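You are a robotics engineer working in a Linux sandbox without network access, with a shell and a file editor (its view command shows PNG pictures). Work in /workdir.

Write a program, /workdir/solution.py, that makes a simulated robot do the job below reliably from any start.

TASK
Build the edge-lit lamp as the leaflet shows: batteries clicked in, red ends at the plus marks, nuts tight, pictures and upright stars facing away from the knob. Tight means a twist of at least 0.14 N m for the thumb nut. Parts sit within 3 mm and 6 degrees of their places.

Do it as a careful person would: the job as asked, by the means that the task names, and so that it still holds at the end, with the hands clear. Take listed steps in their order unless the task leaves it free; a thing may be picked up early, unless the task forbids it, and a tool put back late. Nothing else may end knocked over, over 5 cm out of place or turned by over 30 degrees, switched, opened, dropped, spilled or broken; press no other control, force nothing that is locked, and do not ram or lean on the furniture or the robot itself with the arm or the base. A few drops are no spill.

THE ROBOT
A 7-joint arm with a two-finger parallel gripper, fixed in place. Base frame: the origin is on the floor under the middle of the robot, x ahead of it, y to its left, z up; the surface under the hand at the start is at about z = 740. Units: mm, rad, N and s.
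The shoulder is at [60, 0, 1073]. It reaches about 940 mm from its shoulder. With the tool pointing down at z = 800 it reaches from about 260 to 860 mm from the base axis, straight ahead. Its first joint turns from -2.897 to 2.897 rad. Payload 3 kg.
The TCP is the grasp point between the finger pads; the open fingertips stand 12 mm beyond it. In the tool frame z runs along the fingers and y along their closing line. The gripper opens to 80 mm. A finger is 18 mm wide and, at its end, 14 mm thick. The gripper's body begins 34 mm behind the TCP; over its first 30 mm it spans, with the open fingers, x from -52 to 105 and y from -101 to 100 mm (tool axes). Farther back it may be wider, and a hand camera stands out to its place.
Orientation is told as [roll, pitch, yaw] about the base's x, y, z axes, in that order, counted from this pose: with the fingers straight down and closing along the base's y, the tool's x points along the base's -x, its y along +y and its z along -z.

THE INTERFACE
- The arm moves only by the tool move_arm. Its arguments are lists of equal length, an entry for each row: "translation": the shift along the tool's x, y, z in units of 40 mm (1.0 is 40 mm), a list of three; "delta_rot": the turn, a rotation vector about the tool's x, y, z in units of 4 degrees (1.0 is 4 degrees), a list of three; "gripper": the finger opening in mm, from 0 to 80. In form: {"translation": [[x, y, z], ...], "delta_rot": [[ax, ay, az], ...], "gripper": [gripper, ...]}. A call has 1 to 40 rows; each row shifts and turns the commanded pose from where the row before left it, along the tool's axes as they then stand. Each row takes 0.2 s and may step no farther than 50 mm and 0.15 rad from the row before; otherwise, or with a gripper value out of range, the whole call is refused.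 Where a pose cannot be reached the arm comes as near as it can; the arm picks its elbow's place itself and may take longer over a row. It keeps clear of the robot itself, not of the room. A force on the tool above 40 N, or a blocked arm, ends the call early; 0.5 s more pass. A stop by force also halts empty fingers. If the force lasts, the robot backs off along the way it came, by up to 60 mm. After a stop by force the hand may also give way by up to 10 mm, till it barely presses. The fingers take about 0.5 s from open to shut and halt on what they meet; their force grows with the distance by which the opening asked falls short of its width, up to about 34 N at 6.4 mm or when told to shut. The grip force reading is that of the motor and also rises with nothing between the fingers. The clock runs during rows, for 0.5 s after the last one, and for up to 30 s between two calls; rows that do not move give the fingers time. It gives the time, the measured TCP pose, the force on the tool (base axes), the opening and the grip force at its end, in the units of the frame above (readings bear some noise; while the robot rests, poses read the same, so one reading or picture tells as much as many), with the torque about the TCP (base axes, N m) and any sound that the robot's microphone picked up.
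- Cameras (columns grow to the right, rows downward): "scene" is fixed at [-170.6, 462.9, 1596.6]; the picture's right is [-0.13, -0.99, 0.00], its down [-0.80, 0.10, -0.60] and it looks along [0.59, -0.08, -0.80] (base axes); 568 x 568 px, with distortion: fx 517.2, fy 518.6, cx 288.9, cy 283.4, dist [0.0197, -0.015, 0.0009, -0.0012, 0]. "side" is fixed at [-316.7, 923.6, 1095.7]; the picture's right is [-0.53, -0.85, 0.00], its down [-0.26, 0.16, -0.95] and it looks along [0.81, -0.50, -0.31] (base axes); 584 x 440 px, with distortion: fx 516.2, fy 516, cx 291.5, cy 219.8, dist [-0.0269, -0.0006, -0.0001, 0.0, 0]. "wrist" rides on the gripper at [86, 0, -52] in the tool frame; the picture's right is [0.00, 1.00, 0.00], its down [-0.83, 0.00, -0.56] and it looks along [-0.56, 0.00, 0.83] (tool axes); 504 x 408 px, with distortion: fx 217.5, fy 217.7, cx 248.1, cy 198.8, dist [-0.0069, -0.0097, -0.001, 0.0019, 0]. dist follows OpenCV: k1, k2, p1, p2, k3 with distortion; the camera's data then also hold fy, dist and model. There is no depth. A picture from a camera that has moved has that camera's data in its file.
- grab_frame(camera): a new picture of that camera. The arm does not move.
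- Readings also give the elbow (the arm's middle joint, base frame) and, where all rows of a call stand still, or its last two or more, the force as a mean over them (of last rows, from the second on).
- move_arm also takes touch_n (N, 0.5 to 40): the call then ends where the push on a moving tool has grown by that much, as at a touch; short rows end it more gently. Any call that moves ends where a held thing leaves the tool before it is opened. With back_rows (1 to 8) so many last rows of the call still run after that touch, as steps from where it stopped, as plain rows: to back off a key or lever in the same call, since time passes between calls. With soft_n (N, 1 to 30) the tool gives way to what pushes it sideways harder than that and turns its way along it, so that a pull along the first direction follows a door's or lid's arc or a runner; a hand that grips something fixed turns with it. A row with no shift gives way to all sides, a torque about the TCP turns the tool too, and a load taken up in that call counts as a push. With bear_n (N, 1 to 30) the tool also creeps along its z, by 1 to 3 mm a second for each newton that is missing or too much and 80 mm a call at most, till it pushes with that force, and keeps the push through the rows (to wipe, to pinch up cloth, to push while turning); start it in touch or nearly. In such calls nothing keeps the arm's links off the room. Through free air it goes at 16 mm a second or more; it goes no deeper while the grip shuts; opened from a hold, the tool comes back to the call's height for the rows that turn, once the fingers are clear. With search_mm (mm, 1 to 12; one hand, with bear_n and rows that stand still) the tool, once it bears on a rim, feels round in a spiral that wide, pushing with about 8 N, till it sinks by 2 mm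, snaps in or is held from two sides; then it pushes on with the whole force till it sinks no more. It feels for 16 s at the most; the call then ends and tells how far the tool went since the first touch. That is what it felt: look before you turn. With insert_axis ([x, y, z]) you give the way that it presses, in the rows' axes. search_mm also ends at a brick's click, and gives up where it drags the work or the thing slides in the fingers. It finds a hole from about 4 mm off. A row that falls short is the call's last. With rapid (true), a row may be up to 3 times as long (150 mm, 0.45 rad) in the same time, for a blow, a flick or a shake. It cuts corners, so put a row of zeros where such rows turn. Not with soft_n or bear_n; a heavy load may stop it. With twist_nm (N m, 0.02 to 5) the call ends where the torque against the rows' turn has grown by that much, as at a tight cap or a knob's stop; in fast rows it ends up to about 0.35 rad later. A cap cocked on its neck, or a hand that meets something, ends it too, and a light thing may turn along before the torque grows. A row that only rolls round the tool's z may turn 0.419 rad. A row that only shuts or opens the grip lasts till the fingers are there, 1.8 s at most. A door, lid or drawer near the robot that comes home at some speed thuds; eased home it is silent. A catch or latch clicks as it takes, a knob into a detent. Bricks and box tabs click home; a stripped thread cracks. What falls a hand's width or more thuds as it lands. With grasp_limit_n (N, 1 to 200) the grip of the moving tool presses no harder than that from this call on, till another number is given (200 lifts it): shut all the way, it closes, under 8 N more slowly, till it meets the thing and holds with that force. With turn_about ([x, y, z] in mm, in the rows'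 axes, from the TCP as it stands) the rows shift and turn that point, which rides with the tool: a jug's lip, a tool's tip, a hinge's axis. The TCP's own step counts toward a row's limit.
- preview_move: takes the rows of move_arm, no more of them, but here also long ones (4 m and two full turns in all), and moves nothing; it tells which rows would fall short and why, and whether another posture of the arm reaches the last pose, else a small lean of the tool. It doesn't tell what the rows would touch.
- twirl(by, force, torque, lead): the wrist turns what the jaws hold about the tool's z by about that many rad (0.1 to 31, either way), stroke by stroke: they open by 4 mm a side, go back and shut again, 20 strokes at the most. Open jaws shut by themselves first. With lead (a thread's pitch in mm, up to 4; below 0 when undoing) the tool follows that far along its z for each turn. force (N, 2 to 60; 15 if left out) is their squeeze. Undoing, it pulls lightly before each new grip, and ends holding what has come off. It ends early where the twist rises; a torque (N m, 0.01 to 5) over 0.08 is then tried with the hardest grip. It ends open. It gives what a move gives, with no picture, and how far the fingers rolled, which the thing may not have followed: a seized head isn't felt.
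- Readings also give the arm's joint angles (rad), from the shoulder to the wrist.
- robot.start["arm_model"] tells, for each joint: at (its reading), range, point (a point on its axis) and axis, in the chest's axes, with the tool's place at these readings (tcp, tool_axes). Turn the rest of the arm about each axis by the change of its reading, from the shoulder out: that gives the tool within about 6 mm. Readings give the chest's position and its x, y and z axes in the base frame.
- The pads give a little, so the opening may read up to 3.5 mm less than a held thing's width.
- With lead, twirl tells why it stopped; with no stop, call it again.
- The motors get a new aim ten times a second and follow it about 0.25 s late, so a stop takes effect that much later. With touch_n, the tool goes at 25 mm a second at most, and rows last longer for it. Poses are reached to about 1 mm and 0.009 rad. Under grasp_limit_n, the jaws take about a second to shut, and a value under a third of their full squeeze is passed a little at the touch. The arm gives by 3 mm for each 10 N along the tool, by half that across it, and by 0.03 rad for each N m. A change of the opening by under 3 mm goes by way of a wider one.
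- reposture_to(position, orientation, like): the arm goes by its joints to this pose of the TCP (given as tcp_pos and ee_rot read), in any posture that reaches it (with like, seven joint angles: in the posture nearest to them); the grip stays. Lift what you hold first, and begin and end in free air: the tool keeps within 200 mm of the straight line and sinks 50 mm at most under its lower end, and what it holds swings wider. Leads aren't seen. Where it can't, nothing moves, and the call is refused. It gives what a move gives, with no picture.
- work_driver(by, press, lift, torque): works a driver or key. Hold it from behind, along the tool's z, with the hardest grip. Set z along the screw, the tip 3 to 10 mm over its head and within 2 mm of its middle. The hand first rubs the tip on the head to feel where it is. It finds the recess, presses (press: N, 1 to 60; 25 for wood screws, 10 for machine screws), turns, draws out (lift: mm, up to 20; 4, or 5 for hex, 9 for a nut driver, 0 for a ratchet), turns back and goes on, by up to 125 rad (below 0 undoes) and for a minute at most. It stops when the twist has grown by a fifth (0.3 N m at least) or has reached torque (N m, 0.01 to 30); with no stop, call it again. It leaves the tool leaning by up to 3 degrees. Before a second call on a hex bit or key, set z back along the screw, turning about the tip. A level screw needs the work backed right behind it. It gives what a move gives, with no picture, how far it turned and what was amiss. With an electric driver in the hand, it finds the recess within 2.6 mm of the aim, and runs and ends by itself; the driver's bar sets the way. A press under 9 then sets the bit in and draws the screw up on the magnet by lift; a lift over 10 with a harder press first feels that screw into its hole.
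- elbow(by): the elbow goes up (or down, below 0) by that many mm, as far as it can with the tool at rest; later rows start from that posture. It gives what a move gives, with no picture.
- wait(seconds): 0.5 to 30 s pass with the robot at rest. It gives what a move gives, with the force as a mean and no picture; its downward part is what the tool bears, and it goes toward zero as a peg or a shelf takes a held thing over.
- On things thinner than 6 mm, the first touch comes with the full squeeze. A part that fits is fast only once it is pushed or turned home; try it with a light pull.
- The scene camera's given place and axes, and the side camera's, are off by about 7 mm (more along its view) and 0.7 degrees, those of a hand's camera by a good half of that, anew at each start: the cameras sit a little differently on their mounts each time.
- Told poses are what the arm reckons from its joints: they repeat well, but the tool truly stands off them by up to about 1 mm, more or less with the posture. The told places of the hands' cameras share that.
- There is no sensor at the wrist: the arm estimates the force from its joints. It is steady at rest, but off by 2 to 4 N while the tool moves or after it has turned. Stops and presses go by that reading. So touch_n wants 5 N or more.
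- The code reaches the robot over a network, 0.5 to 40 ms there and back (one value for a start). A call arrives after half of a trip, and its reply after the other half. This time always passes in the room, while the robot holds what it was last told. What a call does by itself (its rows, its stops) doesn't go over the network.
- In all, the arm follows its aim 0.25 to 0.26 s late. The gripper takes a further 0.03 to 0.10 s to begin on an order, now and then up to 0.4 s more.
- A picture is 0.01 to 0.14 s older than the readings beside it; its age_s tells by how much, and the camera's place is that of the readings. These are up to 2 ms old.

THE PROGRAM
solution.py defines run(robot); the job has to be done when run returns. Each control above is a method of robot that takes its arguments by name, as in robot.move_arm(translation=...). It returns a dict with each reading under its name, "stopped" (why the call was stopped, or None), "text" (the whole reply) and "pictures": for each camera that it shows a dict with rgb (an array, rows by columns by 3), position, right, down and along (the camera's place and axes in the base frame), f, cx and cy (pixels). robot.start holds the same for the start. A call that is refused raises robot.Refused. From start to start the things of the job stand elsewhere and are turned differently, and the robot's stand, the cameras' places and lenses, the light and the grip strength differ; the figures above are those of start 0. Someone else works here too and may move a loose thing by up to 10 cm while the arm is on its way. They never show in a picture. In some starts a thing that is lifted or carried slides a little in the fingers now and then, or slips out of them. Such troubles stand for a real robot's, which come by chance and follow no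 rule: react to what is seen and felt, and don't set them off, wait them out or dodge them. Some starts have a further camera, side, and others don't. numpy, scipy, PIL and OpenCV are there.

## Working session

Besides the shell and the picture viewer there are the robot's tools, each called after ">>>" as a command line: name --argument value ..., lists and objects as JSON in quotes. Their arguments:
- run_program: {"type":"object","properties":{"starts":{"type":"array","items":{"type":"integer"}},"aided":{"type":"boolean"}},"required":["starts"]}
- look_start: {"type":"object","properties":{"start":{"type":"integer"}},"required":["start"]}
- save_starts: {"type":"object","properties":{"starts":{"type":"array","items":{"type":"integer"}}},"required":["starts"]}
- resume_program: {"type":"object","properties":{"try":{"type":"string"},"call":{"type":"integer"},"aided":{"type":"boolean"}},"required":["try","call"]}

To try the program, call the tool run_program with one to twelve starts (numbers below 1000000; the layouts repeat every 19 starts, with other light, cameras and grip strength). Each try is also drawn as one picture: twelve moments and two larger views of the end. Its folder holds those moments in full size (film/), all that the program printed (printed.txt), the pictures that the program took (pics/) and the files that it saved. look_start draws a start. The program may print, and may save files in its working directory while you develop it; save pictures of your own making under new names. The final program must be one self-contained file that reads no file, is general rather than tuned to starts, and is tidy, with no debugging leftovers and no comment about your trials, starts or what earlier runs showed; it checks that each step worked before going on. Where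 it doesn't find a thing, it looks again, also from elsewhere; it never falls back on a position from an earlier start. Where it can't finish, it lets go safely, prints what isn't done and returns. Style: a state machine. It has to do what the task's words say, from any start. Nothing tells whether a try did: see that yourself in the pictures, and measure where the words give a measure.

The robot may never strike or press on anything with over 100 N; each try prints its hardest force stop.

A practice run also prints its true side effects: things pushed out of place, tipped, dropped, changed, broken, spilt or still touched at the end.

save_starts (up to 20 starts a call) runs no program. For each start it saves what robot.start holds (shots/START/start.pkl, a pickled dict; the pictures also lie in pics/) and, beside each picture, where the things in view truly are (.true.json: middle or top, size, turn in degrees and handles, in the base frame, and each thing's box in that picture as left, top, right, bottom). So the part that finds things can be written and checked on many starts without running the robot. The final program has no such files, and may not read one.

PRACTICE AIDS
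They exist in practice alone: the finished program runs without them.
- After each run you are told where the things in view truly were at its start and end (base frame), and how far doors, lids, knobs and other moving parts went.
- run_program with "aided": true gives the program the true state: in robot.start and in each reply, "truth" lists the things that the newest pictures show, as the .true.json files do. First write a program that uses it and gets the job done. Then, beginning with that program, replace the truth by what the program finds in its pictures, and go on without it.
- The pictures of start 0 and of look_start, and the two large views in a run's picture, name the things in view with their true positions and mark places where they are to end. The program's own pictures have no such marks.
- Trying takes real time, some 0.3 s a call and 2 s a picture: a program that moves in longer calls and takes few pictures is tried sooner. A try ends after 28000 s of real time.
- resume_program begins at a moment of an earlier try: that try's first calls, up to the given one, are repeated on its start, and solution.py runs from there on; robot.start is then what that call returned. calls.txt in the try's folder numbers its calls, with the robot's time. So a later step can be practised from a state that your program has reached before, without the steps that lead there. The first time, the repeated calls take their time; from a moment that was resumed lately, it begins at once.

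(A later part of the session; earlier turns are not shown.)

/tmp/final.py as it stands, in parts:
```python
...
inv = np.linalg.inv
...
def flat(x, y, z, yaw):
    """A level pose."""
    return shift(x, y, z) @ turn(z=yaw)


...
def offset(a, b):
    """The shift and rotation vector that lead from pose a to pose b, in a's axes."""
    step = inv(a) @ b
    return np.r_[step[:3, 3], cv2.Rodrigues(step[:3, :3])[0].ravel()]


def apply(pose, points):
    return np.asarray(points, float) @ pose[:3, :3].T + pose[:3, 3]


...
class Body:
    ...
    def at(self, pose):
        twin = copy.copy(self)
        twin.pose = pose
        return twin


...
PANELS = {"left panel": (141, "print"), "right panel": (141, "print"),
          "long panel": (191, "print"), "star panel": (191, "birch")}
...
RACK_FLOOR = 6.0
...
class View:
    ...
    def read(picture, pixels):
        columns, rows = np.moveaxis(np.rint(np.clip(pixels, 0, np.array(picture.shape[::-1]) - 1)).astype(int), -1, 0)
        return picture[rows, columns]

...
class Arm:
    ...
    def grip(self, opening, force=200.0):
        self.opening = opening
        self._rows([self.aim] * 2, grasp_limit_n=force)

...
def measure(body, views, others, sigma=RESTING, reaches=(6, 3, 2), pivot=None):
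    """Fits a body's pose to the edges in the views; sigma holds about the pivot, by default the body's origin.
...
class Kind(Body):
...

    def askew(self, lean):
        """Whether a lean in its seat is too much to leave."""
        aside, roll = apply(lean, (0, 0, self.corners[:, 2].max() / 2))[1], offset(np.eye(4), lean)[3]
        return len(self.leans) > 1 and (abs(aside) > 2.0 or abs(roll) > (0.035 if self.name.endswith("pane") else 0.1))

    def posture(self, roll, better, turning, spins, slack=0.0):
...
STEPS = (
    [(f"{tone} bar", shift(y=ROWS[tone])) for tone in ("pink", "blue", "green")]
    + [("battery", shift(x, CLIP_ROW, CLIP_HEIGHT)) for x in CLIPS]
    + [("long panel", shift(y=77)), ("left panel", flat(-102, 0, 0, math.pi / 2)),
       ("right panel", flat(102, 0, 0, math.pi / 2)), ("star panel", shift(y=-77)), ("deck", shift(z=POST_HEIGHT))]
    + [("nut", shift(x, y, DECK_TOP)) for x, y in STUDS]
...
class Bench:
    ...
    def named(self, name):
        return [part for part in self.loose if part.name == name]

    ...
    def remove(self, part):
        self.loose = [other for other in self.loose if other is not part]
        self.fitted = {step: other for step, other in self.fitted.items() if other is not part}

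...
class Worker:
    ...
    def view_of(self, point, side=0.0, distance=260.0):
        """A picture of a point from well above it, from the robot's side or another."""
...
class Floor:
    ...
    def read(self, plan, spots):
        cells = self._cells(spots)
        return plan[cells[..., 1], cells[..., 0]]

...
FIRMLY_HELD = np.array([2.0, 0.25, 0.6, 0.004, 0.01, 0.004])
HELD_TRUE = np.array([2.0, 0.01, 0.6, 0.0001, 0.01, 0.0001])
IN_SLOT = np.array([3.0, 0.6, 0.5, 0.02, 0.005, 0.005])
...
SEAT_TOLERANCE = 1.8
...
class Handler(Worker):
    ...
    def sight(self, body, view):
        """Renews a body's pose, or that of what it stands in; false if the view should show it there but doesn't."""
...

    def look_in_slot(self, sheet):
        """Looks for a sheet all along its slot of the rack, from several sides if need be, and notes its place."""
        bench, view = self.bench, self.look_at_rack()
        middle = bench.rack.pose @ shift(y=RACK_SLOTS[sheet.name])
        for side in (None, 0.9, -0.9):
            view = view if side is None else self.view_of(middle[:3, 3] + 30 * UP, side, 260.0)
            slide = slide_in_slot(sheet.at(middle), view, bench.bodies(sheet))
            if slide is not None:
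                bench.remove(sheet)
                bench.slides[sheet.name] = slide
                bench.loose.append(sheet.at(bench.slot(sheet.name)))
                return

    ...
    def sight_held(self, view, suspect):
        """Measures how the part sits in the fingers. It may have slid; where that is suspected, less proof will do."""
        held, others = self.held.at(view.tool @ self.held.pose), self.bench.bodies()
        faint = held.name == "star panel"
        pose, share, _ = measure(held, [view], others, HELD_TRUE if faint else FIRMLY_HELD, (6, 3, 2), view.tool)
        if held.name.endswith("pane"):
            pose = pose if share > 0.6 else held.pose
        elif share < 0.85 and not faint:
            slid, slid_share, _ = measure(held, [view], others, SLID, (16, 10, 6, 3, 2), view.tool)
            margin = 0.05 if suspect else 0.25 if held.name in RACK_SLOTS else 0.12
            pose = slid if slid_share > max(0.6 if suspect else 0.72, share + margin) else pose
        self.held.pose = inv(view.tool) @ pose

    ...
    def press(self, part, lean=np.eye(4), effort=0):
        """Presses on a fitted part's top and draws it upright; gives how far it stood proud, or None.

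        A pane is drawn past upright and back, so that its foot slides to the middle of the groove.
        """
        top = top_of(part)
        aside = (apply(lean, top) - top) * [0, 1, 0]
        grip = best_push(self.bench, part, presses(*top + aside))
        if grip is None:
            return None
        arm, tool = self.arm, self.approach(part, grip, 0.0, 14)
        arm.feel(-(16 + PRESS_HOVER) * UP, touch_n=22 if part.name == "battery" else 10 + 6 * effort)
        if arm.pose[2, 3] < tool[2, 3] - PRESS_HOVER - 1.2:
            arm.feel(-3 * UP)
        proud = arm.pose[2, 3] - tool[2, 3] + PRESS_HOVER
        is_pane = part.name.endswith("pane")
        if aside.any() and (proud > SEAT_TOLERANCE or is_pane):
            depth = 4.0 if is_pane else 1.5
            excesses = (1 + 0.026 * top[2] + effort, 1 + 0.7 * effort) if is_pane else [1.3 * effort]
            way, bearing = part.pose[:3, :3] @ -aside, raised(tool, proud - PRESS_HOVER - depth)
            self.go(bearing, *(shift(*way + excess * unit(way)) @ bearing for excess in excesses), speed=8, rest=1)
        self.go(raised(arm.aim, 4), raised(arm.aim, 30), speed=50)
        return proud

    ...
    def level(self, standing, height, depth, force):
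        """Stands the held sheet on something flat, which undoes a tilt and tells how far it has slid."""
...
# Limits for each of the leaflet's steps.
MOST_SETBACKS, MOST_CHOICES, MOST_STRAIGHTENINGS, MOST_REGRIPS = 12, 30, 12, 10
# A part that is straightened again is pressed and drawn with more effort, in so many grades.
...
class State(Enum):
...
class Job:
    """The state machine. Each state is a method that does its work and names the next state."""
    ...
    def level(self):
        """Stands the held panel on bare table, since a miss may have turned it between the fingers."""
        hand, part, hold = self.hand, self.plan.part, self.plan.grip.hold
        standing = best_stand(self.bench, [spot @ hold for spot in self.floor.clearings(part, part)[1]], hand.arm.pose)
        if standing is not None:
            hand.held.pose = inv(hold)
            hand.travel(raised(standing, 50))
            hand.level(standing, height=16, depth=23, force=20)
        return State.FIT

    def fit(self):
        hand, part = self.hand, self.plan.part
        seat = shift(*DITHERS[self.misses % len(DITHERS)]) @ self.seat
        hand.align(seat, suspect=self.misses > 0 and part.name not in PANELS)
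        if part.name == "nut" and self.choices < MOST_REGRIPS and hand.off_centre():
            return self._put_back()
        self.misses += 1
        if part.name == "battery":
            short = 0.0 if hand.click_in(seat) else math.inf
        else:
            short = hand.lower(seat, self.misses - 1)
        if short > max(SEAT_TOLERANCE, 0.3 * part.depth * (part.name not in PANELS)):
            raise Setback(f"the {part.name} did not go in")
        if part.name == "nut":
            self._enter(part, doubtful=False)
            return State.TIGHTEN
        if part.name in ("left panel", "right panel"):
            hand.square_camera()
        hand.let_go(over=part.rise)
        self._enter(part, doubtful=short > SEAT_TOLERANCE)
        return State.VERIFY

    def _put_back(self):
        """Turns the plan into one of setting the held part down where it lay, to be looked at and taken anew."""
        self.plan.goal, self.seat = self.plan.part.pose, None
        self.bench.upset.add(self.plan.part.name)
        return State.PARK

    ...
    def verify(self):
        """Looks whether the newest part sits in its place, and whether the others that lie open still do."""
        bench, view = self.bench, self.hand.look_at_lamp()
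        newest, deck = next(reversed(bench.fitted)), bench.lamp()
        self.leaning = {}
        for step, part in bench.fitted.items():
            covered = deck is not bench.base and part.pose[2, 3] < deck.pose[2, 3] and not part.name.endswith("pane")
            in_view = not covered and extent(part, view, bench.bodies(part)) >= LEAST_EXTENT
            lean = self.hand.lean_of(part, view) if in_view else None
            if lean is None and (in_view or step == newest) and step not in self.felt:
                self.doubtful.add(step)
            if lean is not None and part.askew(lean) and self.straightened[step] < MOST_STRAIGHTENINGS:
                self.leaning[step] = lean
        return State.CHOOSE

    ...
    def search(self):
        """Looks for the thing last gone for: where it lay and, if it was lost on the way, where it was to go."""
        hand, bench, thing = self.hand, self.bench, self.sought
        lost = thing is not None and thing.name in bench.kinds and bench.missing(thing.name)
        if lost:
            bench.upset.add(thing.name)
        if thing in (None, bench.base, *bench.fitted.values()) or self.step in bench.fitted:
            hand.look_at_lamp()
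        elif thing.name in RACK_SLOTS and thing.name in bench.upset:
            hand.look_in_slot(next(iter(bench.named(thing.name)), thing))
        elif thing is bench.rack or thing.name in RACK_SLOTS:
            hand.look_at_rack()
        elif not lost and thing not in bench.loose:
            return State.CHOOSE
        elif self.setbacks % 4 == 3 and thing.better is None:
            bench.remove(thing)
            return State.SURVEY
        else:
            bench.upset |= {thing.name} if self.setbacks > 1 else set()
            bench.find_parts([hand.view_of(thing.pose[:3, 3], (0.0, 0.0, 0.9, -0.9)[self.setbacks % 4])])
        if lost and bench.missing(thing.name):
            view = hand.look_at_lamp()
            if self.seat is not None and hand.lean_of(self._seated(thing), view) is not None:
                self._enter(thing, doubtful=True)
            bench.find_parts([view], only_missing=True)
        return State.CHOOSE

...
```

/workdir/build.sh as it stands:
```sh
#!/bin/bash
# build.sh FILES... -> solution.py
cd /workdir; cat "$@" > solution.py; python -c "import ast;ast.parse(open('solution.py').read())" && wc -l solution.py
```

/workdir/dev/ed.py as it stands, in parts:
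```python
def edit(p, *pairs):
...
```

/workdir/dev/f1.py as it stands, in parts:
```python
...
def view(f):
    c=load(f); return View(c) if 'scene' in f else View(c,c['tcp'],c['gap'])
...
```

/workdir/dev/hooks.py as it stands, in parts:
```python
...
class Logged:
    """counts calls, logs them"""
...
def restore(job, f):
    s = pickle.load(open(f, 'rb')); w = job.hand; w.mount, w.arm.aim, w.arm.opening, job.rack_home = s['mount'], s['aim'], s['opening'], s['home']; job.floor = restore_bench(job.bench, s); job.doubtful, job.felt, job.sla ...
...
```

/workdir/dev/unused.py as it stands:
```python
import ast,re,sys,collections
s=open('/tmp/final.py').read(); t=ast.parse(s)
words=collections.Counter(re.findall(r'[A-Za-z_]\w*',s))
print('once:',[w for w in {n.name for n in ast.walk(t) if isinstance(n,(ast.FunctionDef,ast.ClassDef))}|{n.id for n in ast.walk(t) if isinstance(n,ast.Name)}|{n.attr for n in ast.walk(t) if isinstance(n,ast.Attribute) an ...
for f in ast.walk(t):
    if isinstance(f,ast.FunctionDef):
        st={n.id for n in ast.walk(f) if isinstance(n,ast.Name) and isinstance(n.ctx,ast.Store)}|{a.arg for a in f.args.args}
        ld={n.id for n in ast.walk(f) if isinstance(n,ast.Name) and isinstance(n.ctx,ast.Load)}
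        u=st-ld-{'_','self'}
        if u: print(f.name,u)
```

```bash
cd /workdir && cat > /tmp/e.py <<'EOF'
exec(open('dev/ed.py').read())
edit('src/k_handler.py',
("HELD_TRUE = np.array([2.0, 0.01, 0.6, 0.0001, 0.01, 0.0001])","LENGTHWISE = np.array([1.0, 0.01, 0.01, 0.0001, 0.0001, 0.0001])"),
("""        faint = held.name == "star panel"
        pose, share, _ = measure(held, [view], others, HELD_TRUE if faint else FIRMLY_HELD, (6, 3, 2), view.tool)
""","""        # The pale star panel shows too faintly to tell more than a shift along its length.
        faint = held.name == "star panel"
        sigma, pivot = (LENGTHWISE, held.pose) if faint else (FIRMLY_HELD, view.tool)
        pose, share, _ = measure(held, [view], others, sigma, (6, 3, 2), pivot)
"""),
("""    def look_in_slot(self, sheet):
""","""    def look_on_table(self, sheet):
        \"\"\"Looks for a sheet where it was stood on the table; false if it isn't there, or was never stood there.\"\"\"
        bench = self.bench
        if sheet.pose is None or sheet.pose[2, 3] > bench.table + RACK_FLOOR / 2:
            return False
        bench.remove(sheet)
        found = any(self.sight(sheet, self.view_of(sheet.pose[:3, 3], side)) for side in (0.0, 0.9))
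        if found:
            bench.loose.append(sheet)
        return found

    def look_in_slot(self, sheet):
"""),
("""        A pane is drawn past upright and back, so that its foot slides to the middle of the groove.
""","""        A pane is drawn well past upright, which shifts its foot in the groove, and then back against its slot's side.
"""),
("""            depth = 4.0 if is_pane else 1.5
            excesses = (1 + 0.026 * top[2] + effort, 1 + 0.7 * effort) if is_pane else [1.3 * effort]
""","""            past, back = 1 + 0.036 * top[2] + effort, 0.7 * effort - 0.013 * top[2]
            depth, excesses = (4.0, (past, back)) if is_pane else (1.5, [1.3 * effort])
"""))
edit('src/g_kinds.py',("""    def askew(self, lean):
        \"\"\"Whether a lean in its seat is too much to leave.\"\"\"
        aside, roll = apply(lean, (0, 0, self.corners[:, 2].max() / 2))[1], offset(np.eye(4), lean)[3]
        return len(self.leans) > 1 and (abs(aside) > 2.0 or abs(roll) > (0.035 if self.name.endswith("pane") else 0.1))
""","""    def askew(self, lean, draws):
        \"\"\"Whether a lean in its seat is too much to leave. The limit for a pane eases with each draw that it took.\"\"\"
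        along, aside, _ = np.abs(apply(lean, (0, 0, self.corners[:, 2].max() / 2)))
        roll = abs(offset(np.eye(4), lean)[3])
        if self.name.endswith("pane"):
            return roll > 0.035 + 0.001 * draws or aside > 1.0 and math.hypot(along, aside) > 1.55 + 0.07 * draws
        return len(self.leans) > 1 and (aside > 2.0 or roll > 0.1)
"""))
edit('src/l_job.py',
("MOST_REGRIPS = 12, 30, 12, 10","MOST_REGRIPS = 12, 30, 18, 10"),
("""            if lean is not None and part.askew(lean) and self.straightened[step] < MOST_STRAIGHTENINGS:
""","""            draws = self.straightened[step]
            if lean is not None and part.askew(lean, draws) and draws < MOST_STRAIGHTENINGS:
"""),
("""            hand.level(standing, height=16, depth=23, force=20)
""","""            self.sought = part.at(standing @ inv(hold))
            hand.level(standing, height=16, depth=23, force=20)
"""),
("""        if short > max(SEAT_TOLERANCE, 0.3 * part.depth * (part.name not in PANELS)):
""","""        if short > self._allowance():
"""),
("""    def _put_back(self):
""","""    def _allowance(self):
        \"\"\"How far short of its seat the held part may stop and still be let go, to be pressed home.

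        A panel with one end on a post turns between the fingers, which then hardly stop short if near its other end.
        \"\"\"
        part, hold = self.plan.part, self.plan.grip.hold
        share = 1 - abs(hold[0, 3]) / part.corners[:, 0].max() if part.name in PANELS else 1
        return max(SEAT_TOLERANCE, 0.3 * share * part.depth)

    def _put_back(self):
"""),
("""            hand.look_in_slot(next(iter(bench.named(thing.name)), thing))
""","""            sheet = next(iter(bench.named(thing.name)), thing)
            if not hand.look_on_table(sheet):
                hand.look_in_slot(sheet)
"""))
EOF
python /tmp/e.py; ./final.sh /tmp/final.py && awk 'length>120' /tmp/final.py; grep -n -A8 "^class Body" src/b_solids.py; grep -n -A6 "def at(" src/*.py; grep -n -A22 "def clearings" src/j_planner.py; grep -n "state" runs/033_start137/log.txt | sed -n 9,14p
```

```text
2432 /tmp/final.py
80:class Body:
81-    """A rigid thing made of solids, at a pose; the pose is None while it is not known."""
82-
83-    # A part that can topple has several postures; each but the upright one names the next on the way to upright.
84-    postures, better = (), None
85-
86-    def __init__(self, name, solids, pose=None):
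87-        self.name, self.solids, self.pose = name, solids, pose
88-        self.corners = np.vstack([solid.corners for solid in solids])
src/b_solids.py:101:    def at(self, pose):
src/b_solids.py-102-        twin = copy.copy(self)
src/b_solids.py-103-        twin.pose = pose
src/b_solids.py-104-        return twin
230:    def clearings(self, part, posture):
231-        """Poses for a part in a posture at the most open places: those in which it could be taken again, and all."""
232-        bench, poses = self.bench, []
233-        plan, cloud = self.clearance(bench.bodies(part)), np.vstack([bench.cloud(part), self.clutter(part)])
234-        distances = np.abs(self.spots - in_plan(bench.chain.shoulder))
235-        within = (distances > 340) & (distances < 780) & (plan > 20)
236-        for spot in best_spots(self.spots[within], (plan - np.maximum(0, distances - 700) / 2)[within], 12):
237-            poses += [flat(spot.real, spot.imag, bench.table, yaw) for yaw in turns(8)
238-                      if self.read(plan, spot + np.exp(1j * yaw) * in_plan(posture.points[::12])).min() > 12]
239-        return [pose for pose in poses if can_take(bench, posture.at(pose), cloud)], poses
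314:  state 205
385:  state 247
412:  state 261
439:  state 275
466:  state 289
```

```bash
cd /workdir && cat > /tmp/hook137.py <<'EOF'
def run(robot):
    global LOG
    LOG = Logged(robot); job = Job(LOG); LOG.n = 235; CAP[0] = robot.start['t'] + 215
    restore(job, '/workdir/runs/033_start137/s0205.pkl'); w = job.hand; B = job.bench
    w.arm.aim = w.arm.pose; w.arm.opening = 12.0
    part = B.named('right panel')[0]; B.remove(part)
    job.sought = part.at(flat(108.7, 596.9, B.table, 0.784)); job.reached, job.misses, job.setbacks = 8, 1, 2
    job.seat = STEPS[8][1]
    low = w.lower
    w.lower = lambda seat, misses: low(seat, misses) + 4.7 * (w.held.name == 'right panel')
    job.run(State.SEARCH)
EOF
./build.sh src/[a-z]_*.py dev/hooks.py /tmp/hook137.py; sed -n 234,238p runs/033_start137/calls.txt | cut -c1-120
```

```text
2524 solution.py
234 426.0 s move_arm
235 427.3 s move_arm
236 430.3 s reposture_to
237 432.0 s move_arm
238 432.0 s grab_frame
```

>>> resume_program --try "033_start137" --call 235

```text
start 137: the program crashed; ended at 657 s after 93 calls; force stops 0; side effects: none; picture: runs/034_start137/film.png
truly, at the start (base frame, mm): lamp base middle [409.0, 551.0, 769.0], turned 137.0 degrees; green light bar middle [86.0, 622.0, 749.0], turned -35.0 degrees; pink light bar middle [120.0, 673.0, 749.0], turned -45.0 degrees; blue light bar middle [74.0, 562.0, 749.0], turned -45.0 degrees; short panel middle [526.0, 222.0, 763.0], turned -42.0 degrees; short panel middle [555.0, 255.0, 763.0], turned -42.0 degrees; long panel middle [585.0, 287.0, 763.0], turned -42.0 degrees; star panel middle [614.0, 320.0, 763.0], turned -42.0 degrees; green pane middle [644.0, 352.0, 786.0], turned -42.0 degrees; pink pane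 middle [674.0, 385.0, 805.0], turned -42.0 degrees; blue pane middle [703.0, 418.0, 822.0], turned -42.0 degrees; slotted deck middle [232.0, 752.0, 773.0], turned -34.0 degrees; battery middle [540.0, 456.0, 747.0], turned -167.0 degrees; battery middle [428.0, 217.0, 747.0], turned 140.0 degrees; battery middle [356.0, 236.0, 747.0], turned 173.0 degrees; thumb nut middle [212.0, 556.0, 747.0], turned -163.0 degrees
truly, at the end (base frame, mm): lamp base middle [412.0, 560.0, 769.0], turned 137.0 degrees; green light bar middle [439.0, 588.0, 760.0], turned 136.0 degrees; pink light bar middle [420.0, 568.0, 760.0], turned -44.0 degrees; blue light bar middle [401.0, 548.0, 760.0], turned -43.0 degrees; short panel middle [486.0, 490.0, 768.0], turned -134.0 degrees; short panel middle [338.0, 630.0, 768.0], turned -133.0 degrees; long panel middle [359.0, 503.0, 768.0], turned -43.0 degrees; star panel middle [465.0, 616.0, 768.0], turned 137.0 degrees; green pane middle [644.0, 352.0, 786.0], turned -42.0 degrees; pink pane middle [674.0, 385.0, 805.0], turned -42.0 degrees; blue pane middle [703.0, 418.0, 822.0], turned -42.0 degrees; slotted deck middle [412.0, 560.0, 799.0], turned 137.0 degrees; battery middle [338.0, 563.0, 762.0], turned 137.0 degrees; battery middle [379.0, 524.0, 762.0], turned 137.0 degrees; battery middle [421.0, 485.0, 762.0], turned 137.0 degrees; thumb nut middle [212.0, 556.0, 747.0], turned -163.0 degrees
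dev time cap
```

```bash
cd /workdir; grep -E "^STEP|^STATE|held|short|level|seen right|SEATED|SETBACK|PROUD" runs/034_start137/log.txt | cut -c1-100 | tr '\n' '|' | cut -c1-2200; echo; for s in 143 147 136; do grep -n -E "  state |^STEP 1[5-7]" runs/033_start$s/log.txt | grep -B1 "STEP" | cut -c1-40 | tr '\n' ' '; echo; done
```

```text
STATE SEARCH | seen right panel [ 1.5  0.1  0.   1.2  0.3 -0.5] 1.0|STATE CHOOSE |STATE PICK |STEP 8 right panel  cost 0.0 grip [ 0.  0. 27.] [ 0.  0. -1.] -1.0 skew [0. 0. 0.]| seen right panel [ 0.2 -0.1  0.2 -4.2  0.2  1.3] 0.75|STATE LEVEL | level -0.2|STATE FIT | held [-0.2  0.   0.   2.2  0.  -0.4] 0.97| short 0.1|STATE VERIFY | SEATED right panel [ 0.2 -0.1 -0.3  4.9 11.1  0.4] 0.99|STATE CHOOSE |STATE PRESS | PROUD right panel 0.8022335640122265|STATE CHOOSE |STATE PICK |STEP 9 star panel  cost 1.7 grip [-76.   0.  29.] [ 0.3   0.   -0.96] -1.0 skew [0. 0. 0.]|STATE FIT | held [ 0.1 -0.  -0.   0.   0.   0. ] 0.41| short 0.4|STATE VERIFY | SEATED star panel [ -0.1  -0.2  -0.6   6.9 -10.5  -0.1] 0.73|STATE CHOOSE |STATE PICK |STEP 10 deck  cost 0.4 grip [ 0. 52. 21.] [ 0.    0.2  -0.98] 0.0 skew [0. 0. 0.]|STATE FIT | held [-0.8 -0.   0.2  2.1  4.2 -0.9] 0.97| short 0.1|STATE VERIFY | SEATED deck [-0.   0.   0.3 -2.8 -0.4  0. ] 0.93|STATE CHOOSE |STATE PICK |STEP 11 nut  cost 0.0 grip [ 0.  0. 15.] [ 0.  0. -1.] -1.0 skew [0. 0. 0.]|STATE FIT | held [-0.6 -0.1  0.2  0.1  1.2  0. ] 1.0| short -0.1|STATE TIGHTEN |

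935:  state 573 938:STEP 15 blue pane  cost 1.7 grip [-3 -- 994:  state 609 997:STEP 16 pink pane  cost 3.0 grip [-4 -- 1075:  state 656 1078:STEP 17 green pane  cost 2.2 grip [ 
838:  state 525 841:STEP 15 blue pane  cost 0.6 grip [   -- 989:  state 612 992:STEP 16 pink pane  cost 1.0 grip [ 2 -- 1070:  state 659 1073:STEP 17 green pane  cost 4.3 grip [ 
835:  state 526 838:STEP 15 blue pane  cost 1.2 grip [   876:  state 552 879:STEP 16 pink pane  cost 1.0 grip [ 2 -- 1076:  state 664 1079:STEP 17 green pane  cost 2.1 grip [ 
```

```bash
cd /workdir && ./build.sh src/[a-z]_*.py dev/hooks.py && rm -rf src_035 && cp -r src src_035 && (timeout 100 python dev/ghost.py 4 2>&1 | cut -c1-200 | tail -3)
```

```text
2513 solution.py
4/4: [FIT battery: finger=-1.6] battery(3.7) pink pane(0.6 [ 21. 109.] -0.3) The lamp is built. 17s
```

>>> run_program --starts '[141,142,144,146,148,150,153,156,158,162]'

```text
start 141: the program ran to its end; ended at 1773 s after 695 calls; force stops 0; side effects: none; picture: runs/035_start141/film.png
truly, at the start (base frame, mm): lamp base middle [528.0, 546.0, 769.0], turned -49.0 degrees; green light bar middle [222.0, 622.0, 749.0], turned -20.0 degrees; pink light bar middle [388.0, 627.0, 749.0], turned -137.0 degrees; blue light bar middle [155.0, 529.0, 749.0], turned -56.0 degrees; short panel middle [549.0, 209.0, 763.0], turned -48.0 degrees; short panel middle [581.0, 239.0, 763.0], turned -48.0 degrees; long panel middle [614.0, 268.0, 763.0], turned -48.0 degrees; star panel middle [646.0, 298.0, 763.0], turned -48.0 degrees; green pane middle [679.0, 328.0, 786.0], turned -48.0 degrees; pink pane middle [711.0, 357.0, 805.0], turned -48.0 degrees; blue pane middle [744.0, 387.0, 822.0], turned -48.0 degrees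; slotted deck middle [324.0, 782.0, 773.0], turned -53.0 degrees; battery middle [365.0, 345.0, 747.0], turned -168.0 degrees; battery middle [437.0, 292.0, 752.0], turned 144.0 degrees; battery middle [392.0, 402.0, 747.0], turned 124.0 degrees; thumb nut middle [351.0, 472.0, 747.0], turned -116.0 degrees
truly, at the end (base frame, mm): lamp base middle [469.0, 552.0, 769.0], turned -36.0 degrees; green light bar middle [445.0, 520.0, 760.0], turned -36.0 degrees; pink light bar middle [462.0, 542.0, 760.0], turned 144.0 degrees; blue light bar middle [478.0, 565.0, 760.0], turned 144.0 degrees; short panel middle [387.0, 613.0, 768.0], turned 54.0 degrees; short panel middle [551.0, 492.0, 768.0], turned 54.0 degrees; long panel middle [514.0, 614.0, 768.0], turned -36.0 degrees; star panel middle [424.0, 490.0, 768.0], turned -36.0 degrees; green pane middle [446.0, 519.0, 803.0], turned -36.0 degrees; pink pane middle [462.0, 542.0, 822.0], turned -36.0 degrees; blue pane middle [478.0, 562.0, 839.0], turned -36.0 degrees; slotted deck middle [469.0, 552.0, 798.0], turned -36.0 degrees; battery middle [451.0, 625.0, 762.0], turned -37.0 degrees; battery middle [497.0, 592.0, 762.0], turned -36.0 degrees; battery middle [543.0, 558.0, 762.0], turned -36.0 degrees; thumb nut middle [598.0, 554.0, 797.0], turned -169.0 degrees
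PICK: the pink bar is not where it was
The lamp is built.

start 142: the program ran to its end; ended at 1641 s after 601 calls; force stops 0; side effects: none; picture: runs/035_start142/film.png
truly, at the start (base frame, mm): lamp base middle [549.0, 487.0, 769.0], turned -41.0 degrees; green light bar middle [295.0, 557.0, 749.0], turned -72.0 degrees; pink light bar middle [100.0, 552.0, 749.0], turned 133.0 degrees; blue light bar middle [175.0, 596.0, 749.0], turned -171.0 degrees; short panel middle [633.0, 179.0, 763.0], turned -40.0 degrees; short panel middle [661.0, 213.0, 763.0], turned -40.0 degrees; long panel middle [689.0, 246.0, 763.0], turned -40.0 degrees; star panel middle [718.0, 280.0, 763.0], turned -40.0 degrees; green pane middle [746.0, 314.0, 786.0], turned -40.0 degrees; pink pane middle [774.0, 347.0, 805.0], turned -40.0 degrees; blue pane middle [803.0, 381.0, 822.0], turned -40.0 degrees; slotted deck middle [352.0, 724.0, 773.0], turned -55.0 degrees; battery middle [393.0, 439.0, 747.0], turned 130.0 degrees; battery middle [498.0, 243.0, 747.0], turned 24.0 degrees; battery middle [369.0, 316.0, 747.0], turned -150.0 degrees; thumb nut middle [207.0, 455.0, 747.0], turned 24.0 degrees
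truly, at the end (base frame, mm): lamp base middle [516.0, 502.0, 769.0], turned -40.0 degrees; green light bar middle [490.0, 472.0, 760.0], turned -40.0 degrees; pink light bar middle [508.0, 494.0, 760.0], turned -40.0 degrees; blue light bar middle [526.0, 514.0, 760.0], turned 140.0 degrees; short panel middle [437.0, 568.0, 768.0], turned 50.0 degrees; short panel middle [594.0, 438.0, 768.0], turned 50.0 degrees; long panel middle [565.0, 561.0, 768.0], turned -40.0 degrees; star panel middle [467.0, 444.0, 768.0], turned -40.0 degrees; green pane middle [490.0, 471.0, 803.0], turned -40.0 degrees; pink pane middle [507.0, 492.0, 822.0], turned -40.0 degrees; blue pane middle [525.0, 515.0, 839.0], turned -40.0 degrees; slotted deck middle [515.0, 503.0, 798.0], turned -40.0 degrees; battery middle [502.0, 576.0, 762.0], turned -40.0 degrees; battery middle [546.0, 540.0, 762.0], turned -40.0 degrees; battery middle [590.0, 503.0, 762.0], turned -39.0 degrees; thumb nut middle [486.0, 628.0, 797.0], turned -47.0 degrees
The lamp is built.

start 144: the program ran to its end; ended at 1567 s after 536 calls; force stops 0; side effects: none; picture: runs/035_start144/film.png
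truly, at the start (base frame, mm): lamp base middle [503.0, 480.0, 769.0], turned -48.0 degrees; green light bar middle [190.0, 586.0, 749.0], turned -49.0 degrees; pink light bar middle [244.0, 593.0, 749.0], turned -36.0 degrees; blue light bar middle [138.0, 552.0, 749.0], turned -58.0 degrees; short panel middle [539.0, 187.0, 763.0], turned -51.0 degrees; short panel middle [573.0, 215.0, 763.0], turned -51.0 degrees; long panel middle [607.0, 243.0, 763.0], turned -51.0 degrees; star panel middle [641.0, 271.0, 763.0], turned -51.0 degrees; green pane middle [675.0, 299.0, 786.0], turned -51.0 degrees; pink pane middle [709.0, 327.0, 805.0], turned -51.0 degrees; blue pane middle [743.0, 354.0, 822.0], turned -51.0 degrees; slotted deck middle [307.0, 716.0, 773.0], turned -42.0 degrees; battery middle [448.0, 208.0, 747.0], turned 26.0 degrees; battery middle [331.0, 425.0, 747.0], turned -5.0 degrees; battery middle [612.0, 376.0, 747.0], turned 78.0 degrees; thumb nut middle [311.0, 525.0, 747.0], turned 171.0 degrees
truly, at the end (base frame, mm): lamp base middle [471.0, 498.0, 769.0], turned -36.0 degrees; green light bar middle [448.0, 466.0, 760.0], turned -36.0 degrees; pink light bar middle [464.0, 489.0, 760.0], turned 144.0 degrees; blue light bar middle [480.0, 512.0, 760.0], turned 144.0 degrees; short panel middle [388.0, 558.0, 768.0], turned 55.0 degrees; short panel middle [553.0, 439.0, 768.0], turned 54.0 degrees; long panel middle [515.0, 561.0, 768.0], turned -36.0 degrees; star panel middle [427.0, 436.0, 768.0], turned -36.0 degrees; green pane middle [447.0, 467.0, 803.0], turned -36.0 degrees; pink pane middle [464.0, 489.0, 822.0], turned -36.0 degrees; blue pane middle [481.0, 512.0, 839.0], turned -36.0 degrees; slotted deck middle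 [471.0, 499.0, 798.0], turned -36.0 degrees; battery middle [452.0, 571.0, 762.0], turned -36.0 degrees; battery middle [498.0, 538.0, 762.0], turned -35.0 degrees; battery middle [545.0, 505.0, 762.0], turned -35.0 degrees; thumb nut middle [342.0, 495.0, 797.0], turned 109.0 degrees
PICK: the battery is not where it was
The lamp is built.

start 146: the program ran to its end; ended at 1686 s after 592 calls; force stops 0; side effects: none; picture: runs/035_start146/film.png
truly, at the start (base frame, mm): lamp base middle [559.0, 559.0, 769.0], turned 124.0 degrees; green light bar middle [208.0, 640.0, 749.0], turned -38.0 degrees; pink light bar middle [290.0, 652.0, 749.0], turned -40.0 degrees; blue light bar middle [214.0, 545.0, 749.0], turned -27.0 degrees; short panel middle [649.0, 284.0, 763.0], turned -45.0 degrees; short panel middle [679.0, 316.0, 763.0], turned -45.0 degrees; long panel middle [710.0, 347.0, 763.0], turned -45.0 degrees; star panel middle [741.0, 378.0, 763.0], turned -45.0 degrees; green pane middle [772.0, 410.0, 786.0], turned -45.0 degrees; pink pane middle [803.0, 441.0, 805.0], turned -45.0 degrees; blue pane middle [834.0, 472.0, 822.0], turned -45.0 degrees; slotted deck middle [352.0, 759.0, 773.0], turned -47.0 degrees; battery middle [371.0, 385.0, 747.0], turned 138.0 degrees; battery middle [341.0, 549.0, 747.0], turned 53.0 degrees; battery middle [549.0, 266.0, 747.0], turned 13.0 degrees; thumb nut middle [327.0, 477.0, 747.0], turned -14.0 degrees
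truly, at the end (base frame, mm): lamp base middle [525.0, 501.0, 769.0], turned 135.0 degrees; green light bar middle [553.0, 529.0, 760.0], turned 135.0 degrees; pink light bar middle [534.0, 510.0, 760.0], turned -45.0 degrees; blue light bar middle [514.0, 490.0, 760.0], turned -45.0 degrees; short panel middle [597.0, 429.0, 768.0], turned -135.0 degrees; short panel middle [452.0, 573.0, 768.0], turned -135.0 degrees; long panel middle [471.0, 447.0, 768.0], turned -45.0 degrees; star panel middle [579.0, 556.0, 768.0], turned 135.0 degrees; green pane middle [554.0, 529.0, 803.0], turned 135.0 degrees; pink pane middle [532.0, 510.0, 822.0], turned 135.0 degrees; blue pane middle [515.0, 490.0, 839.0], turned 135.0 degrees; slotted deck middle [525.0, 502.0, 798.0], turned 135.0 degrees; battery middle [532.0, 426.0, 762.0], turned 135.0 degrees; battery middle [451.0, 507.0, 762.0], turned 135.0 degrees; battery middle [491.0, 467.0, 762.0], turned 135.0 degrees; thumb nut middle [542.0, 373.0, 797.0], turned 88.0 degrees
FIT: the nut slipped out of the fingers
PICK: the nut is not where it was
The lamp is built.

start 148: the program ran to its end; ended at 1810 s after 715 calls; force stops 1, the hardest at 40 N; side effects: none; picture: runs/035_start148/film.png
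truly, at the start (base frame, mm): lamp base middle [557.0, 616.0, 769.0], turned -36.0 degrees; green light bar middle [179.0, 672.0, 749.0], turned 154.0 degrees; pink light bar middle [247.0, 545.0, 749.0], turned -124.0 degrees; blue light bar middle [159.0, 600.0, 749.0], turned -29.0 degrees; short panel middle [535.0, 306.0, 763.0], turned -57.0 degrees; short panel middle [572.0, 329.0, 763.0], turned -57.0 degrees; long panel middle [609.0, 353.0, 763.0], turned -57.0 degrees; star panel middle [646.0, 377.0, 763.0], turned -57.0 degrees; green pane middle [683.0, 400.0, 786.0], turned -57.0 degrees; pink pane middle [720.0, 424.0, 805.0], turned -57.0 degrees; blue pane middle [757.0, 448.0, 822.0], turned -57.0 degrees; slotted deck middle [303.0, 833.0, 773.0], turned -57.0 degrees; battery middle [420.0, 532.0, 747.0], turned -77.0 degrees; battery middle [333.0, 413.0, 747.0], turned -14.0 degrees; battery middle [437.0, 294.0, 747.0], turned -91.0 degrees; thumb nut middle [315.0, 601.0, 747.0], turned -130.0 degrees
truly, at the end (base frame, mm): lamp base middle [455.0, 535.0, 769.0], turned -37.0 degrees; green light bar middle [430.0, 503.0, 760.0], turned 143.0 degrees; pink light bar middle [447.0, 526.0, 760.0], turned 143.0 degrees; blue light bar middle [464.0, 548.0, 760.0], turned 143.0 degrees; short panel middle [374.0, 597.0, 768.0], turned 53.0 degrees; short panel middle [536.0, 474.0, 768.0], turned 53.0 degrees; long panel middle [502.0, 597.0, 768.0], turned -37.0 degrees; star panel middle [409.0, 474.0, 768.0], turned -37.0 degrees; green pane middle [431.0, 503.0, 803.0], turned -37.0 degrees; pink pane middle [447.0, 526.0, 822.0], turned -37.0 degrees; blue pane middle [463.0, 547.0, 839.0], turned -37.0 degrees; slotted deck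 middle [455.0, 535.0, 798.0], turned -37.0 degrees; battery middle [529.0, 540.0, 762.0], turned -36.0 degrees; battery middle [438.0, 609.0, 762.0], turned -37.0 degrees; battery middle [483.0, 574.0, 762.0], turned -37.0 degrees; thumb nut middle [490.0, 411.0, 797.0], turned -143.0 degrees
The lamp is built.

start 150: the program ran to its end; ended at 1949 s after 772 calls; force stops 2, the hardest at 40 N; side effects: none; picture: runs/035_start150/film.png
truly, at the start (base frame, mm): lamp base middle [628.0, 491.0, 769.0], turned -147.0 degrees; green light bar middle [252.0, 562.0, 749.0], turned -59.0 degrees; pink light bar middle [309.0, 581.0, 749.0], turned -38.0 degrees; blue light bar middle [327.0, 478.0, 749.0], turned -136.0 degrees; short panel middle [703.0, 192.0, 763.0], turned -32.0 degrees; short panel middle [727.0, 229.0, 763.0], turned -32.0 degrees; long panel middle [750.0, 266.0, 763.0], turned -32.0 degrees; star panel middle [774.0, 303.0, 763.0], turned -32.0 degrees; green pane middle [798.0, 340.0, 786.0], turned -32.0 degrees; pink pane middle [821.0, 377.0, 805.0], turned -32.0 degrees; blue pane middle [845.0, 414.0, 822.0], turned -32.0 degrees; slotted deck middle [387.0, 688.0, 773.0], turned -41.0 degrees; battery middle [428.0, 442.0, 747.0], turned 89.0 degrees; battery middle [548.0, 351.0, 752.0], turned -49.0 degrees; battery middle [579.0, 214.0, 747.0], turned 112.0 degrees; thumb nut middle [372.0, 458.0, 747.0], turned 47.0 degrees
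truly, at the end (base frame, mm): lamp base middle [500.0, 463.0, 769.0], turned -50.0 degrees; green light bar middle [470.0, 437.0, 760.0], turned -51.0 degrees; pink light bar middle [491.0, 456.0, 760.0], turned 130.0 degrees; blue light bar middle [513.0, 474.0, 760.0], turned 130.0 degrees; short panel middle [435.0, 541.0, 768.0], turned 40.0 degrees; short panel middle [565.0, 384.0, 768.0], turned 40.0 degrees; long panel middle [559.0, 512.0, 768.0], turned 130.0 degrees; star panel middle [440.0, 414.0, 768.0], turned -50.0 degrees; green pane middle [470.0, 437.0, 803.0], turned -50.0 degrees; pink pane middle [492.0, 455.0, 822.0], turned -50.0 degrees; blue pane middle [511.0, 472.0, 839.0], turned -50.0 degrees; slotted deck middle [501.0, 463.0, 798.0], turned -50.0 degrees; battery middle [501.0, 538.0, 762.0], turned -51.0 degrees; battery middle [537.0, 494.0, 762.0], turned -51.0 degrees; battery middle [573.0, 450.0, 762.0], turned -50.0 degrees; thumb nut middle [495.0, 592.0, 797.0], turned 100.0 degrees
PICK: the nut was not gripped
The lamp is built.

start 153: the program ran to its end; ended at 1642 s after 585 calls; force stops 0; side effects: none; picture: runs/035_start153/film.png
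truly, at the start (base frame, mm): lamp base middle [606.0, 522.0, 769.0], turned -58.0 degrees; green light bar middle [273.0, 570.0, 749.0], turned -47.0 degrees; pink light bar middle [313.0, 579.0, 749.0], turned 138.0 degrees; blue light bar middle [232.0, 549.0, 749.0], turned -55.0 degrees; short panel middle [679.0, 143.0, 763.0], turned -33.0 degrees; short panel middle [703.0, 179.0, 763.0], turned -33.0 degrees; long panel middle [727.0, 216.0, 763.0], turned -33.0 degrees; star panel middle [751.0, 253.0, 763.0], turned -33.0 degrees; green pane middle [776.0, 290.0, 786.0], turned -33.0 degrees; pink pane middle [800.0, 326.0, 805.0], turned -33.0 degrees; blue pane middle [824.0, 363.0, 822.0], turned -33.0 degrees; slotted deck middle [383.0, 706.0, 773.0], turned -45.0 degrees; battery middle [479.0, 447.0, 747.0], turned -33.0 degrees; battery middle [581.0, 238.0, 747.0], turned 68.0 degrees; battery middle [515.0, 385.0, 747.0], turned 100.0 degrees; thumb nut middle [395.0, 498.0, 747.0], turned -98.0 degrees
truly, at the end (base frame, mm): lamp base middle [528.0, 472.0, 769.0], turned -30.0 degrees; green light bar middle [508.0, 437.0, 760.0], turned -30.0 degrees; pink light bar middle [521.0, 462.0, 760.0], turned -30.0 degrees; blue light bar middle [535.0, 486.0, 760.0], turned 150.0 degrees; short panel middle [439.0, 523.0, 768.0], turned 60.0 degrees; short panel middle [616.0, 422.0, 768.0], turned 60.0 degrees; long panel middle [566.0, 539.0, 768.0], turned -30.0 degrees; star panel middle [489.0, 406.0, 768.0], turned -30.0 degrees; green pane middle [509.0, 437.0, 803.0], turned -30.0 degrees; pink pane middle [520.0, 460.0, 822.0], turned -30.0 degrees; blue pane middle [535.0, 486.0, 839.0], turned -30.0 degrees; slotted deck middle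 [528.0, 472.0, 798.0], turned -30.0 degrees; battery middle [501.0, 542.0, 762.0], turned -30.0 degrees; battery middle [600.0, 486.0, 762.0], turned -29.0 degrees; battery middle [551.0, 514.0, 762.0], turned -29.0 degrees; thumb nut middle [578.0, 353.0, 797.0], turned -156.0 degrees
The lamp is built.

start 156: the program ran to its end; ended at 1513 s after 501 calls; force stops 1, the hardest at 40 N; side effects: none; picture: runs/035_start156/film.png
truly, at the start (base frame, mm): lamp base middle [409.0, 551.0, 769.0], turned 137.0 degrees; green light bar middle [86.0, 622.0, 749.0], turned -35.0 degrees; pink light bar middle [120.0, 673.0, 749.0], turned -45.0 degrees; blue light bar middle [74.0, 562.0, 749.0], turned -45.0 degrees; short panel middle [526.0, 222.0, 763.0], turned -42.0 degrees; short panel middle [555.0, 255.0, 763.0], turned -42.0 degrees; long panel middle [585.0, 287.0, 763.0], turned -42.0 degrees; star panel middle [614.0, 320.0, 763.0], turned -42.0 degrees; green pane middle [644.0, 352.0, 786.0], turned -42.0 degrees; pink pane middle [674.0, 385.0, 805.0], turned -42.0 degrees; blue pane middle [703.0, 418.0, 822.0], turned -42.0 degrees; slotted deck middle [232.0, 752.0, 773.0], turned -34.0 degrees; battery middle [540.0, 456.0, 747.0], turned -167.0 degrees; battery middle [428.0, 217.0, 747.0], turned 140.0 degrees; battery middle [356.0, 236.0, 747.0], turned 173.0 degrees; thumb nut middle [212.0, 556.0, 747.0], turned -163.0 degrees
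truly, at the end (base frame, mm): lamp base middle [407.0, 555.0, 769.0], turned 134.0 degrees; green light bar middle [436.0, 583.0, 760.0], turned 134.0 degrees; pink light bar middle [416.0, 563.0, 760.0], turned -46.0 degrees; blue light bar middle [396.0, 544.0, 760.0], turned -46.0 degrees; short panel middle [479.0, 483.0, 768.0], turned -135.0 degrees; short panel middle [336.0, 628.0, 768.0], turned -135.0 degrees; long panel middle [353.0, 501.0, 768.0], turned -45.0 degrees; star panel middle [462.0, 609.0, 768.0], turned 135.0 degrees; green pane middle [437.0, 583.0, 803.0], turned 134.0 degrees; pink pane middle [417.0, 563.0, 822.0], turned 134.0 degrees; blue pane middle [395.0, 544.0, 839.0], turned 134.0 degrees; slotted deck middle [407.0, 555.0, 798.0], turned 134.0 degrees; battery middle [334.0, 562.0, 762.0], turned 135.0 degrees; battery middle [374.0, 521.0, 762.0], turned 134.0 degrees; battery middle [414.0, 480.0, 762.0], turned 134.0 degrees; thumb nut middle [280.0, 574.0, 797.0], turned -54.0 degrees
The lamp is built.

start 158: the program ran to its end; ended at 1513 s after 502 calls; force stops 1, the hardest at 40 N; side effects: none; picture: runs/035_start158/film.png
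truly, at the start (base frame, mm): lamp base middle [216.0, 688.0, 769.0], turned -22.0 degrees; green light bar middle [-63.0, 503.0, 749.0], turned 6.0 degrees; pink light bar middle [68.0, 440.0, 749.0], turned -17.0 degrees; blue light bar middle [-120.0, 442.0, 749.0], turned -178.0 degrees; short panel middle [469.0, 480.0, 763.0], turned -3.0 degrees; short panel middle [472.0, 524.0, 763.0], turned -3.0 degrees; long panel middle [474.0, 568.0, 763.0], turned -3.0 degrees; star panel middle [476.0, 612.0, 763.0], turned -3.0 degrees; green pane middle [479.0, 656.0, 786.0], turned -3.0 degrees; pink pane middle [481.0, 699.0, 805.0], turned -3.0 degrees; blue pane middle [484.0, 743.0, 822.0], turned -3.0 degrees; slotted deck middle [-79.0, 723.0, 773.0], turned 0.0 degrees; battery middle [352.0, 403.0, 747.0], turned 158.0 degrees; battery middle [-15.0, 584.0, 747.0], turned -96.0 degrees; battery middle [53.0, 579.0, 747.0], turned -108.0 degrees; thumb nut middle [156.0, 414.0, 747.0], turned -15.0 degrees
truly, at the end (base frame, mm): lamp base middle [186.0, 651.0, 769.0], turned -26.0 degrees; green light bar middle [168.0, 615.0, 760.0], turned 154.0 degrees; pink light bar middle [180.0, 640.0, 760.0], turned 154.0 degrees; blue light bar middle [193.0, 666.0, 760.0], turned 154.0 degrees; short panel middle [94.0, 696.0, 768.0], turned 64.0 degrees; short panel middle [277.0, 606.0, 768.0], turned 64.0 degrees; long panel middle [220.0, 720.0, 768.0], turned -26.0 degrees; star panel middle [151.0, 582.0, 768.0], turned -26.0 degrees; green pane middle [167.0, 616.0, 803.0], turned -26.0 degrees; pink pane middle [181.0, 642.0, 822.0], turned -26.0 degrees; blue pane middle [193.0, 666.0, 839.0], turned -26.0 degrees; slotted deck middle [186.0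, 651.0, 798.0], turned -26.0 degrees; battery middle [257.0, 669.0, 762.0], turned -26.0 degrees; battery middle [206.0, 694.0, 762.0], turned -26.0 degrees; battery middle [155.0, 720.0, 762.0], turned -27.0 degrees; thumb nut middle [243.0, 535.0, 797.0], turned -86.0 degrees
The lamp is built.

start 162: the program ran to its end; ended at 1629 s after 613 calls; force stops 0; side effects: none; picture: runs/035_start162/film.png
truly, at the start (base frame, mm): lamp base middle [590.0, 570.0, 769.0], turned -63.0 degrees; green light bar middle [305.0, 610.0, 749.0], turned -51.0 degrees; pink light bar middle [415.0, 523.0, 749.0], turned 139.0 degrees; blue light bar middle [213.0, 599.0, 749.0], turned 132.0 degrees; short panel middle [656.0, 202.0, 763.0], turned -34.0 degrees; short panel middle [681.0, 238.0, 763.0], turned -34.0 degrees; long panel middle [705.0, 274.0, 763.0], turned -34.0 degrees; star panel middle [730.0, 311.0, 763.0], turned -34.0 degrees; green pane middle [755.0, 347.0, 786.0], turned -34.0 degrees; pink pane middle [780.0, 383.0, 805.0], turned -34.0 degrees; blue pane middle [805.0, 419.0, 822.0], turned -34.0 degrees; slotted deck middle [350.0, 756.0, 773.0], turned -53.0 degrees; battery middle [555.0, 394.0, 747.0], turned 117.0 degrees; battery middle [572.0, 324.0, 747.0], turned 56.0 degrees; battery middle [583.0, 189.0, 747.0], turned 131.0 degrees; thumb nut middle [403.0, 444.0, 747.0], turned -82.0 degrees
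truly, at the end (base frame, mm): lamp base middle [514.0, 515.0, 769.0], turned -46.0 degrees; green light bar middle [485.0, 487.0, 760.0], turned 134.0 degrees; pink light bar middle [506.0, 506.0, 760.0], turned -46.0 degrees; blue light bar middle [526.0, 526.0, 760.0], turned -46.0 degrees; short panel middle [444.0, 588.0, 768.0], turned 44.0 degrees; short panel middle [584.0, 441.0, 768.0], turned 44.0 degrees; long panel middle [570.0, 568.0, 768.0], turned -46.0 degrees; star panel middle [459.0, 462.0, 768.0], turned -46.0 degrees; green pane middle [485.0, 487.0, 803.0], turned -46.0 degrees; pink pane middle [503.0, 506.0, 822.0], turned -46.0 degrees; blue pane middle [525.0, 526.0, 839.0], turned -46.0 degrees; slotted deck middle [513.0, 515.0, 798.0], turned -46.0 degrees; battery middle [509.0, 590.0, 762.0], turned -47.0 degrees; battery middle [588.0, 507.0, 762.0], turned -46.0 degrees; battery middle [549.0, 549.0, 762.0], turned -46.0 degrees; thumb nut middle [387.0, 536.0, 797.0], turned -150.0 degrees
The lamp is built.
```

```bash
cd /workdir && ls && cat final.sh && ./final.sh /tmp/final.py && wc /tmp/final.py && awk 'length>120' /tmp/final.py | head && python dev/unused.py; grep -n "note(" /tmp/final.py | head
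```

```text
build.sh
dev
final.sh
pics
runs
shots
solution.py
src
src_016
src_020
src_021
src_025
src_027
src_029
src_030
src_032
src_033
src_035
src_ctx4
start0
tr.py
#!/bin/bash
# final.sh -> solution.py without the development lines
cd /workdir; cat src/[a-z]_*.py | grep -v '^ *note(' > ${1:-solution.py}; python -c "import ast;ast.parse(open('${1:-solution.py}').read())" && wc -l ${1:-solution.py}
2432 /tmp/final.py
  2432  14451 120566 /tmp/final.py
once: ['iter', 'right_part', 'super', 'give_up', 'pull_rack', 'verify', 'pull_deck', 'survey', 'reversed', 'property', 'return_rack', 'finish', 'Exception', 'park', 'choose', 'place_base', 'regrip_nut', 'straighten', 'recover']
```

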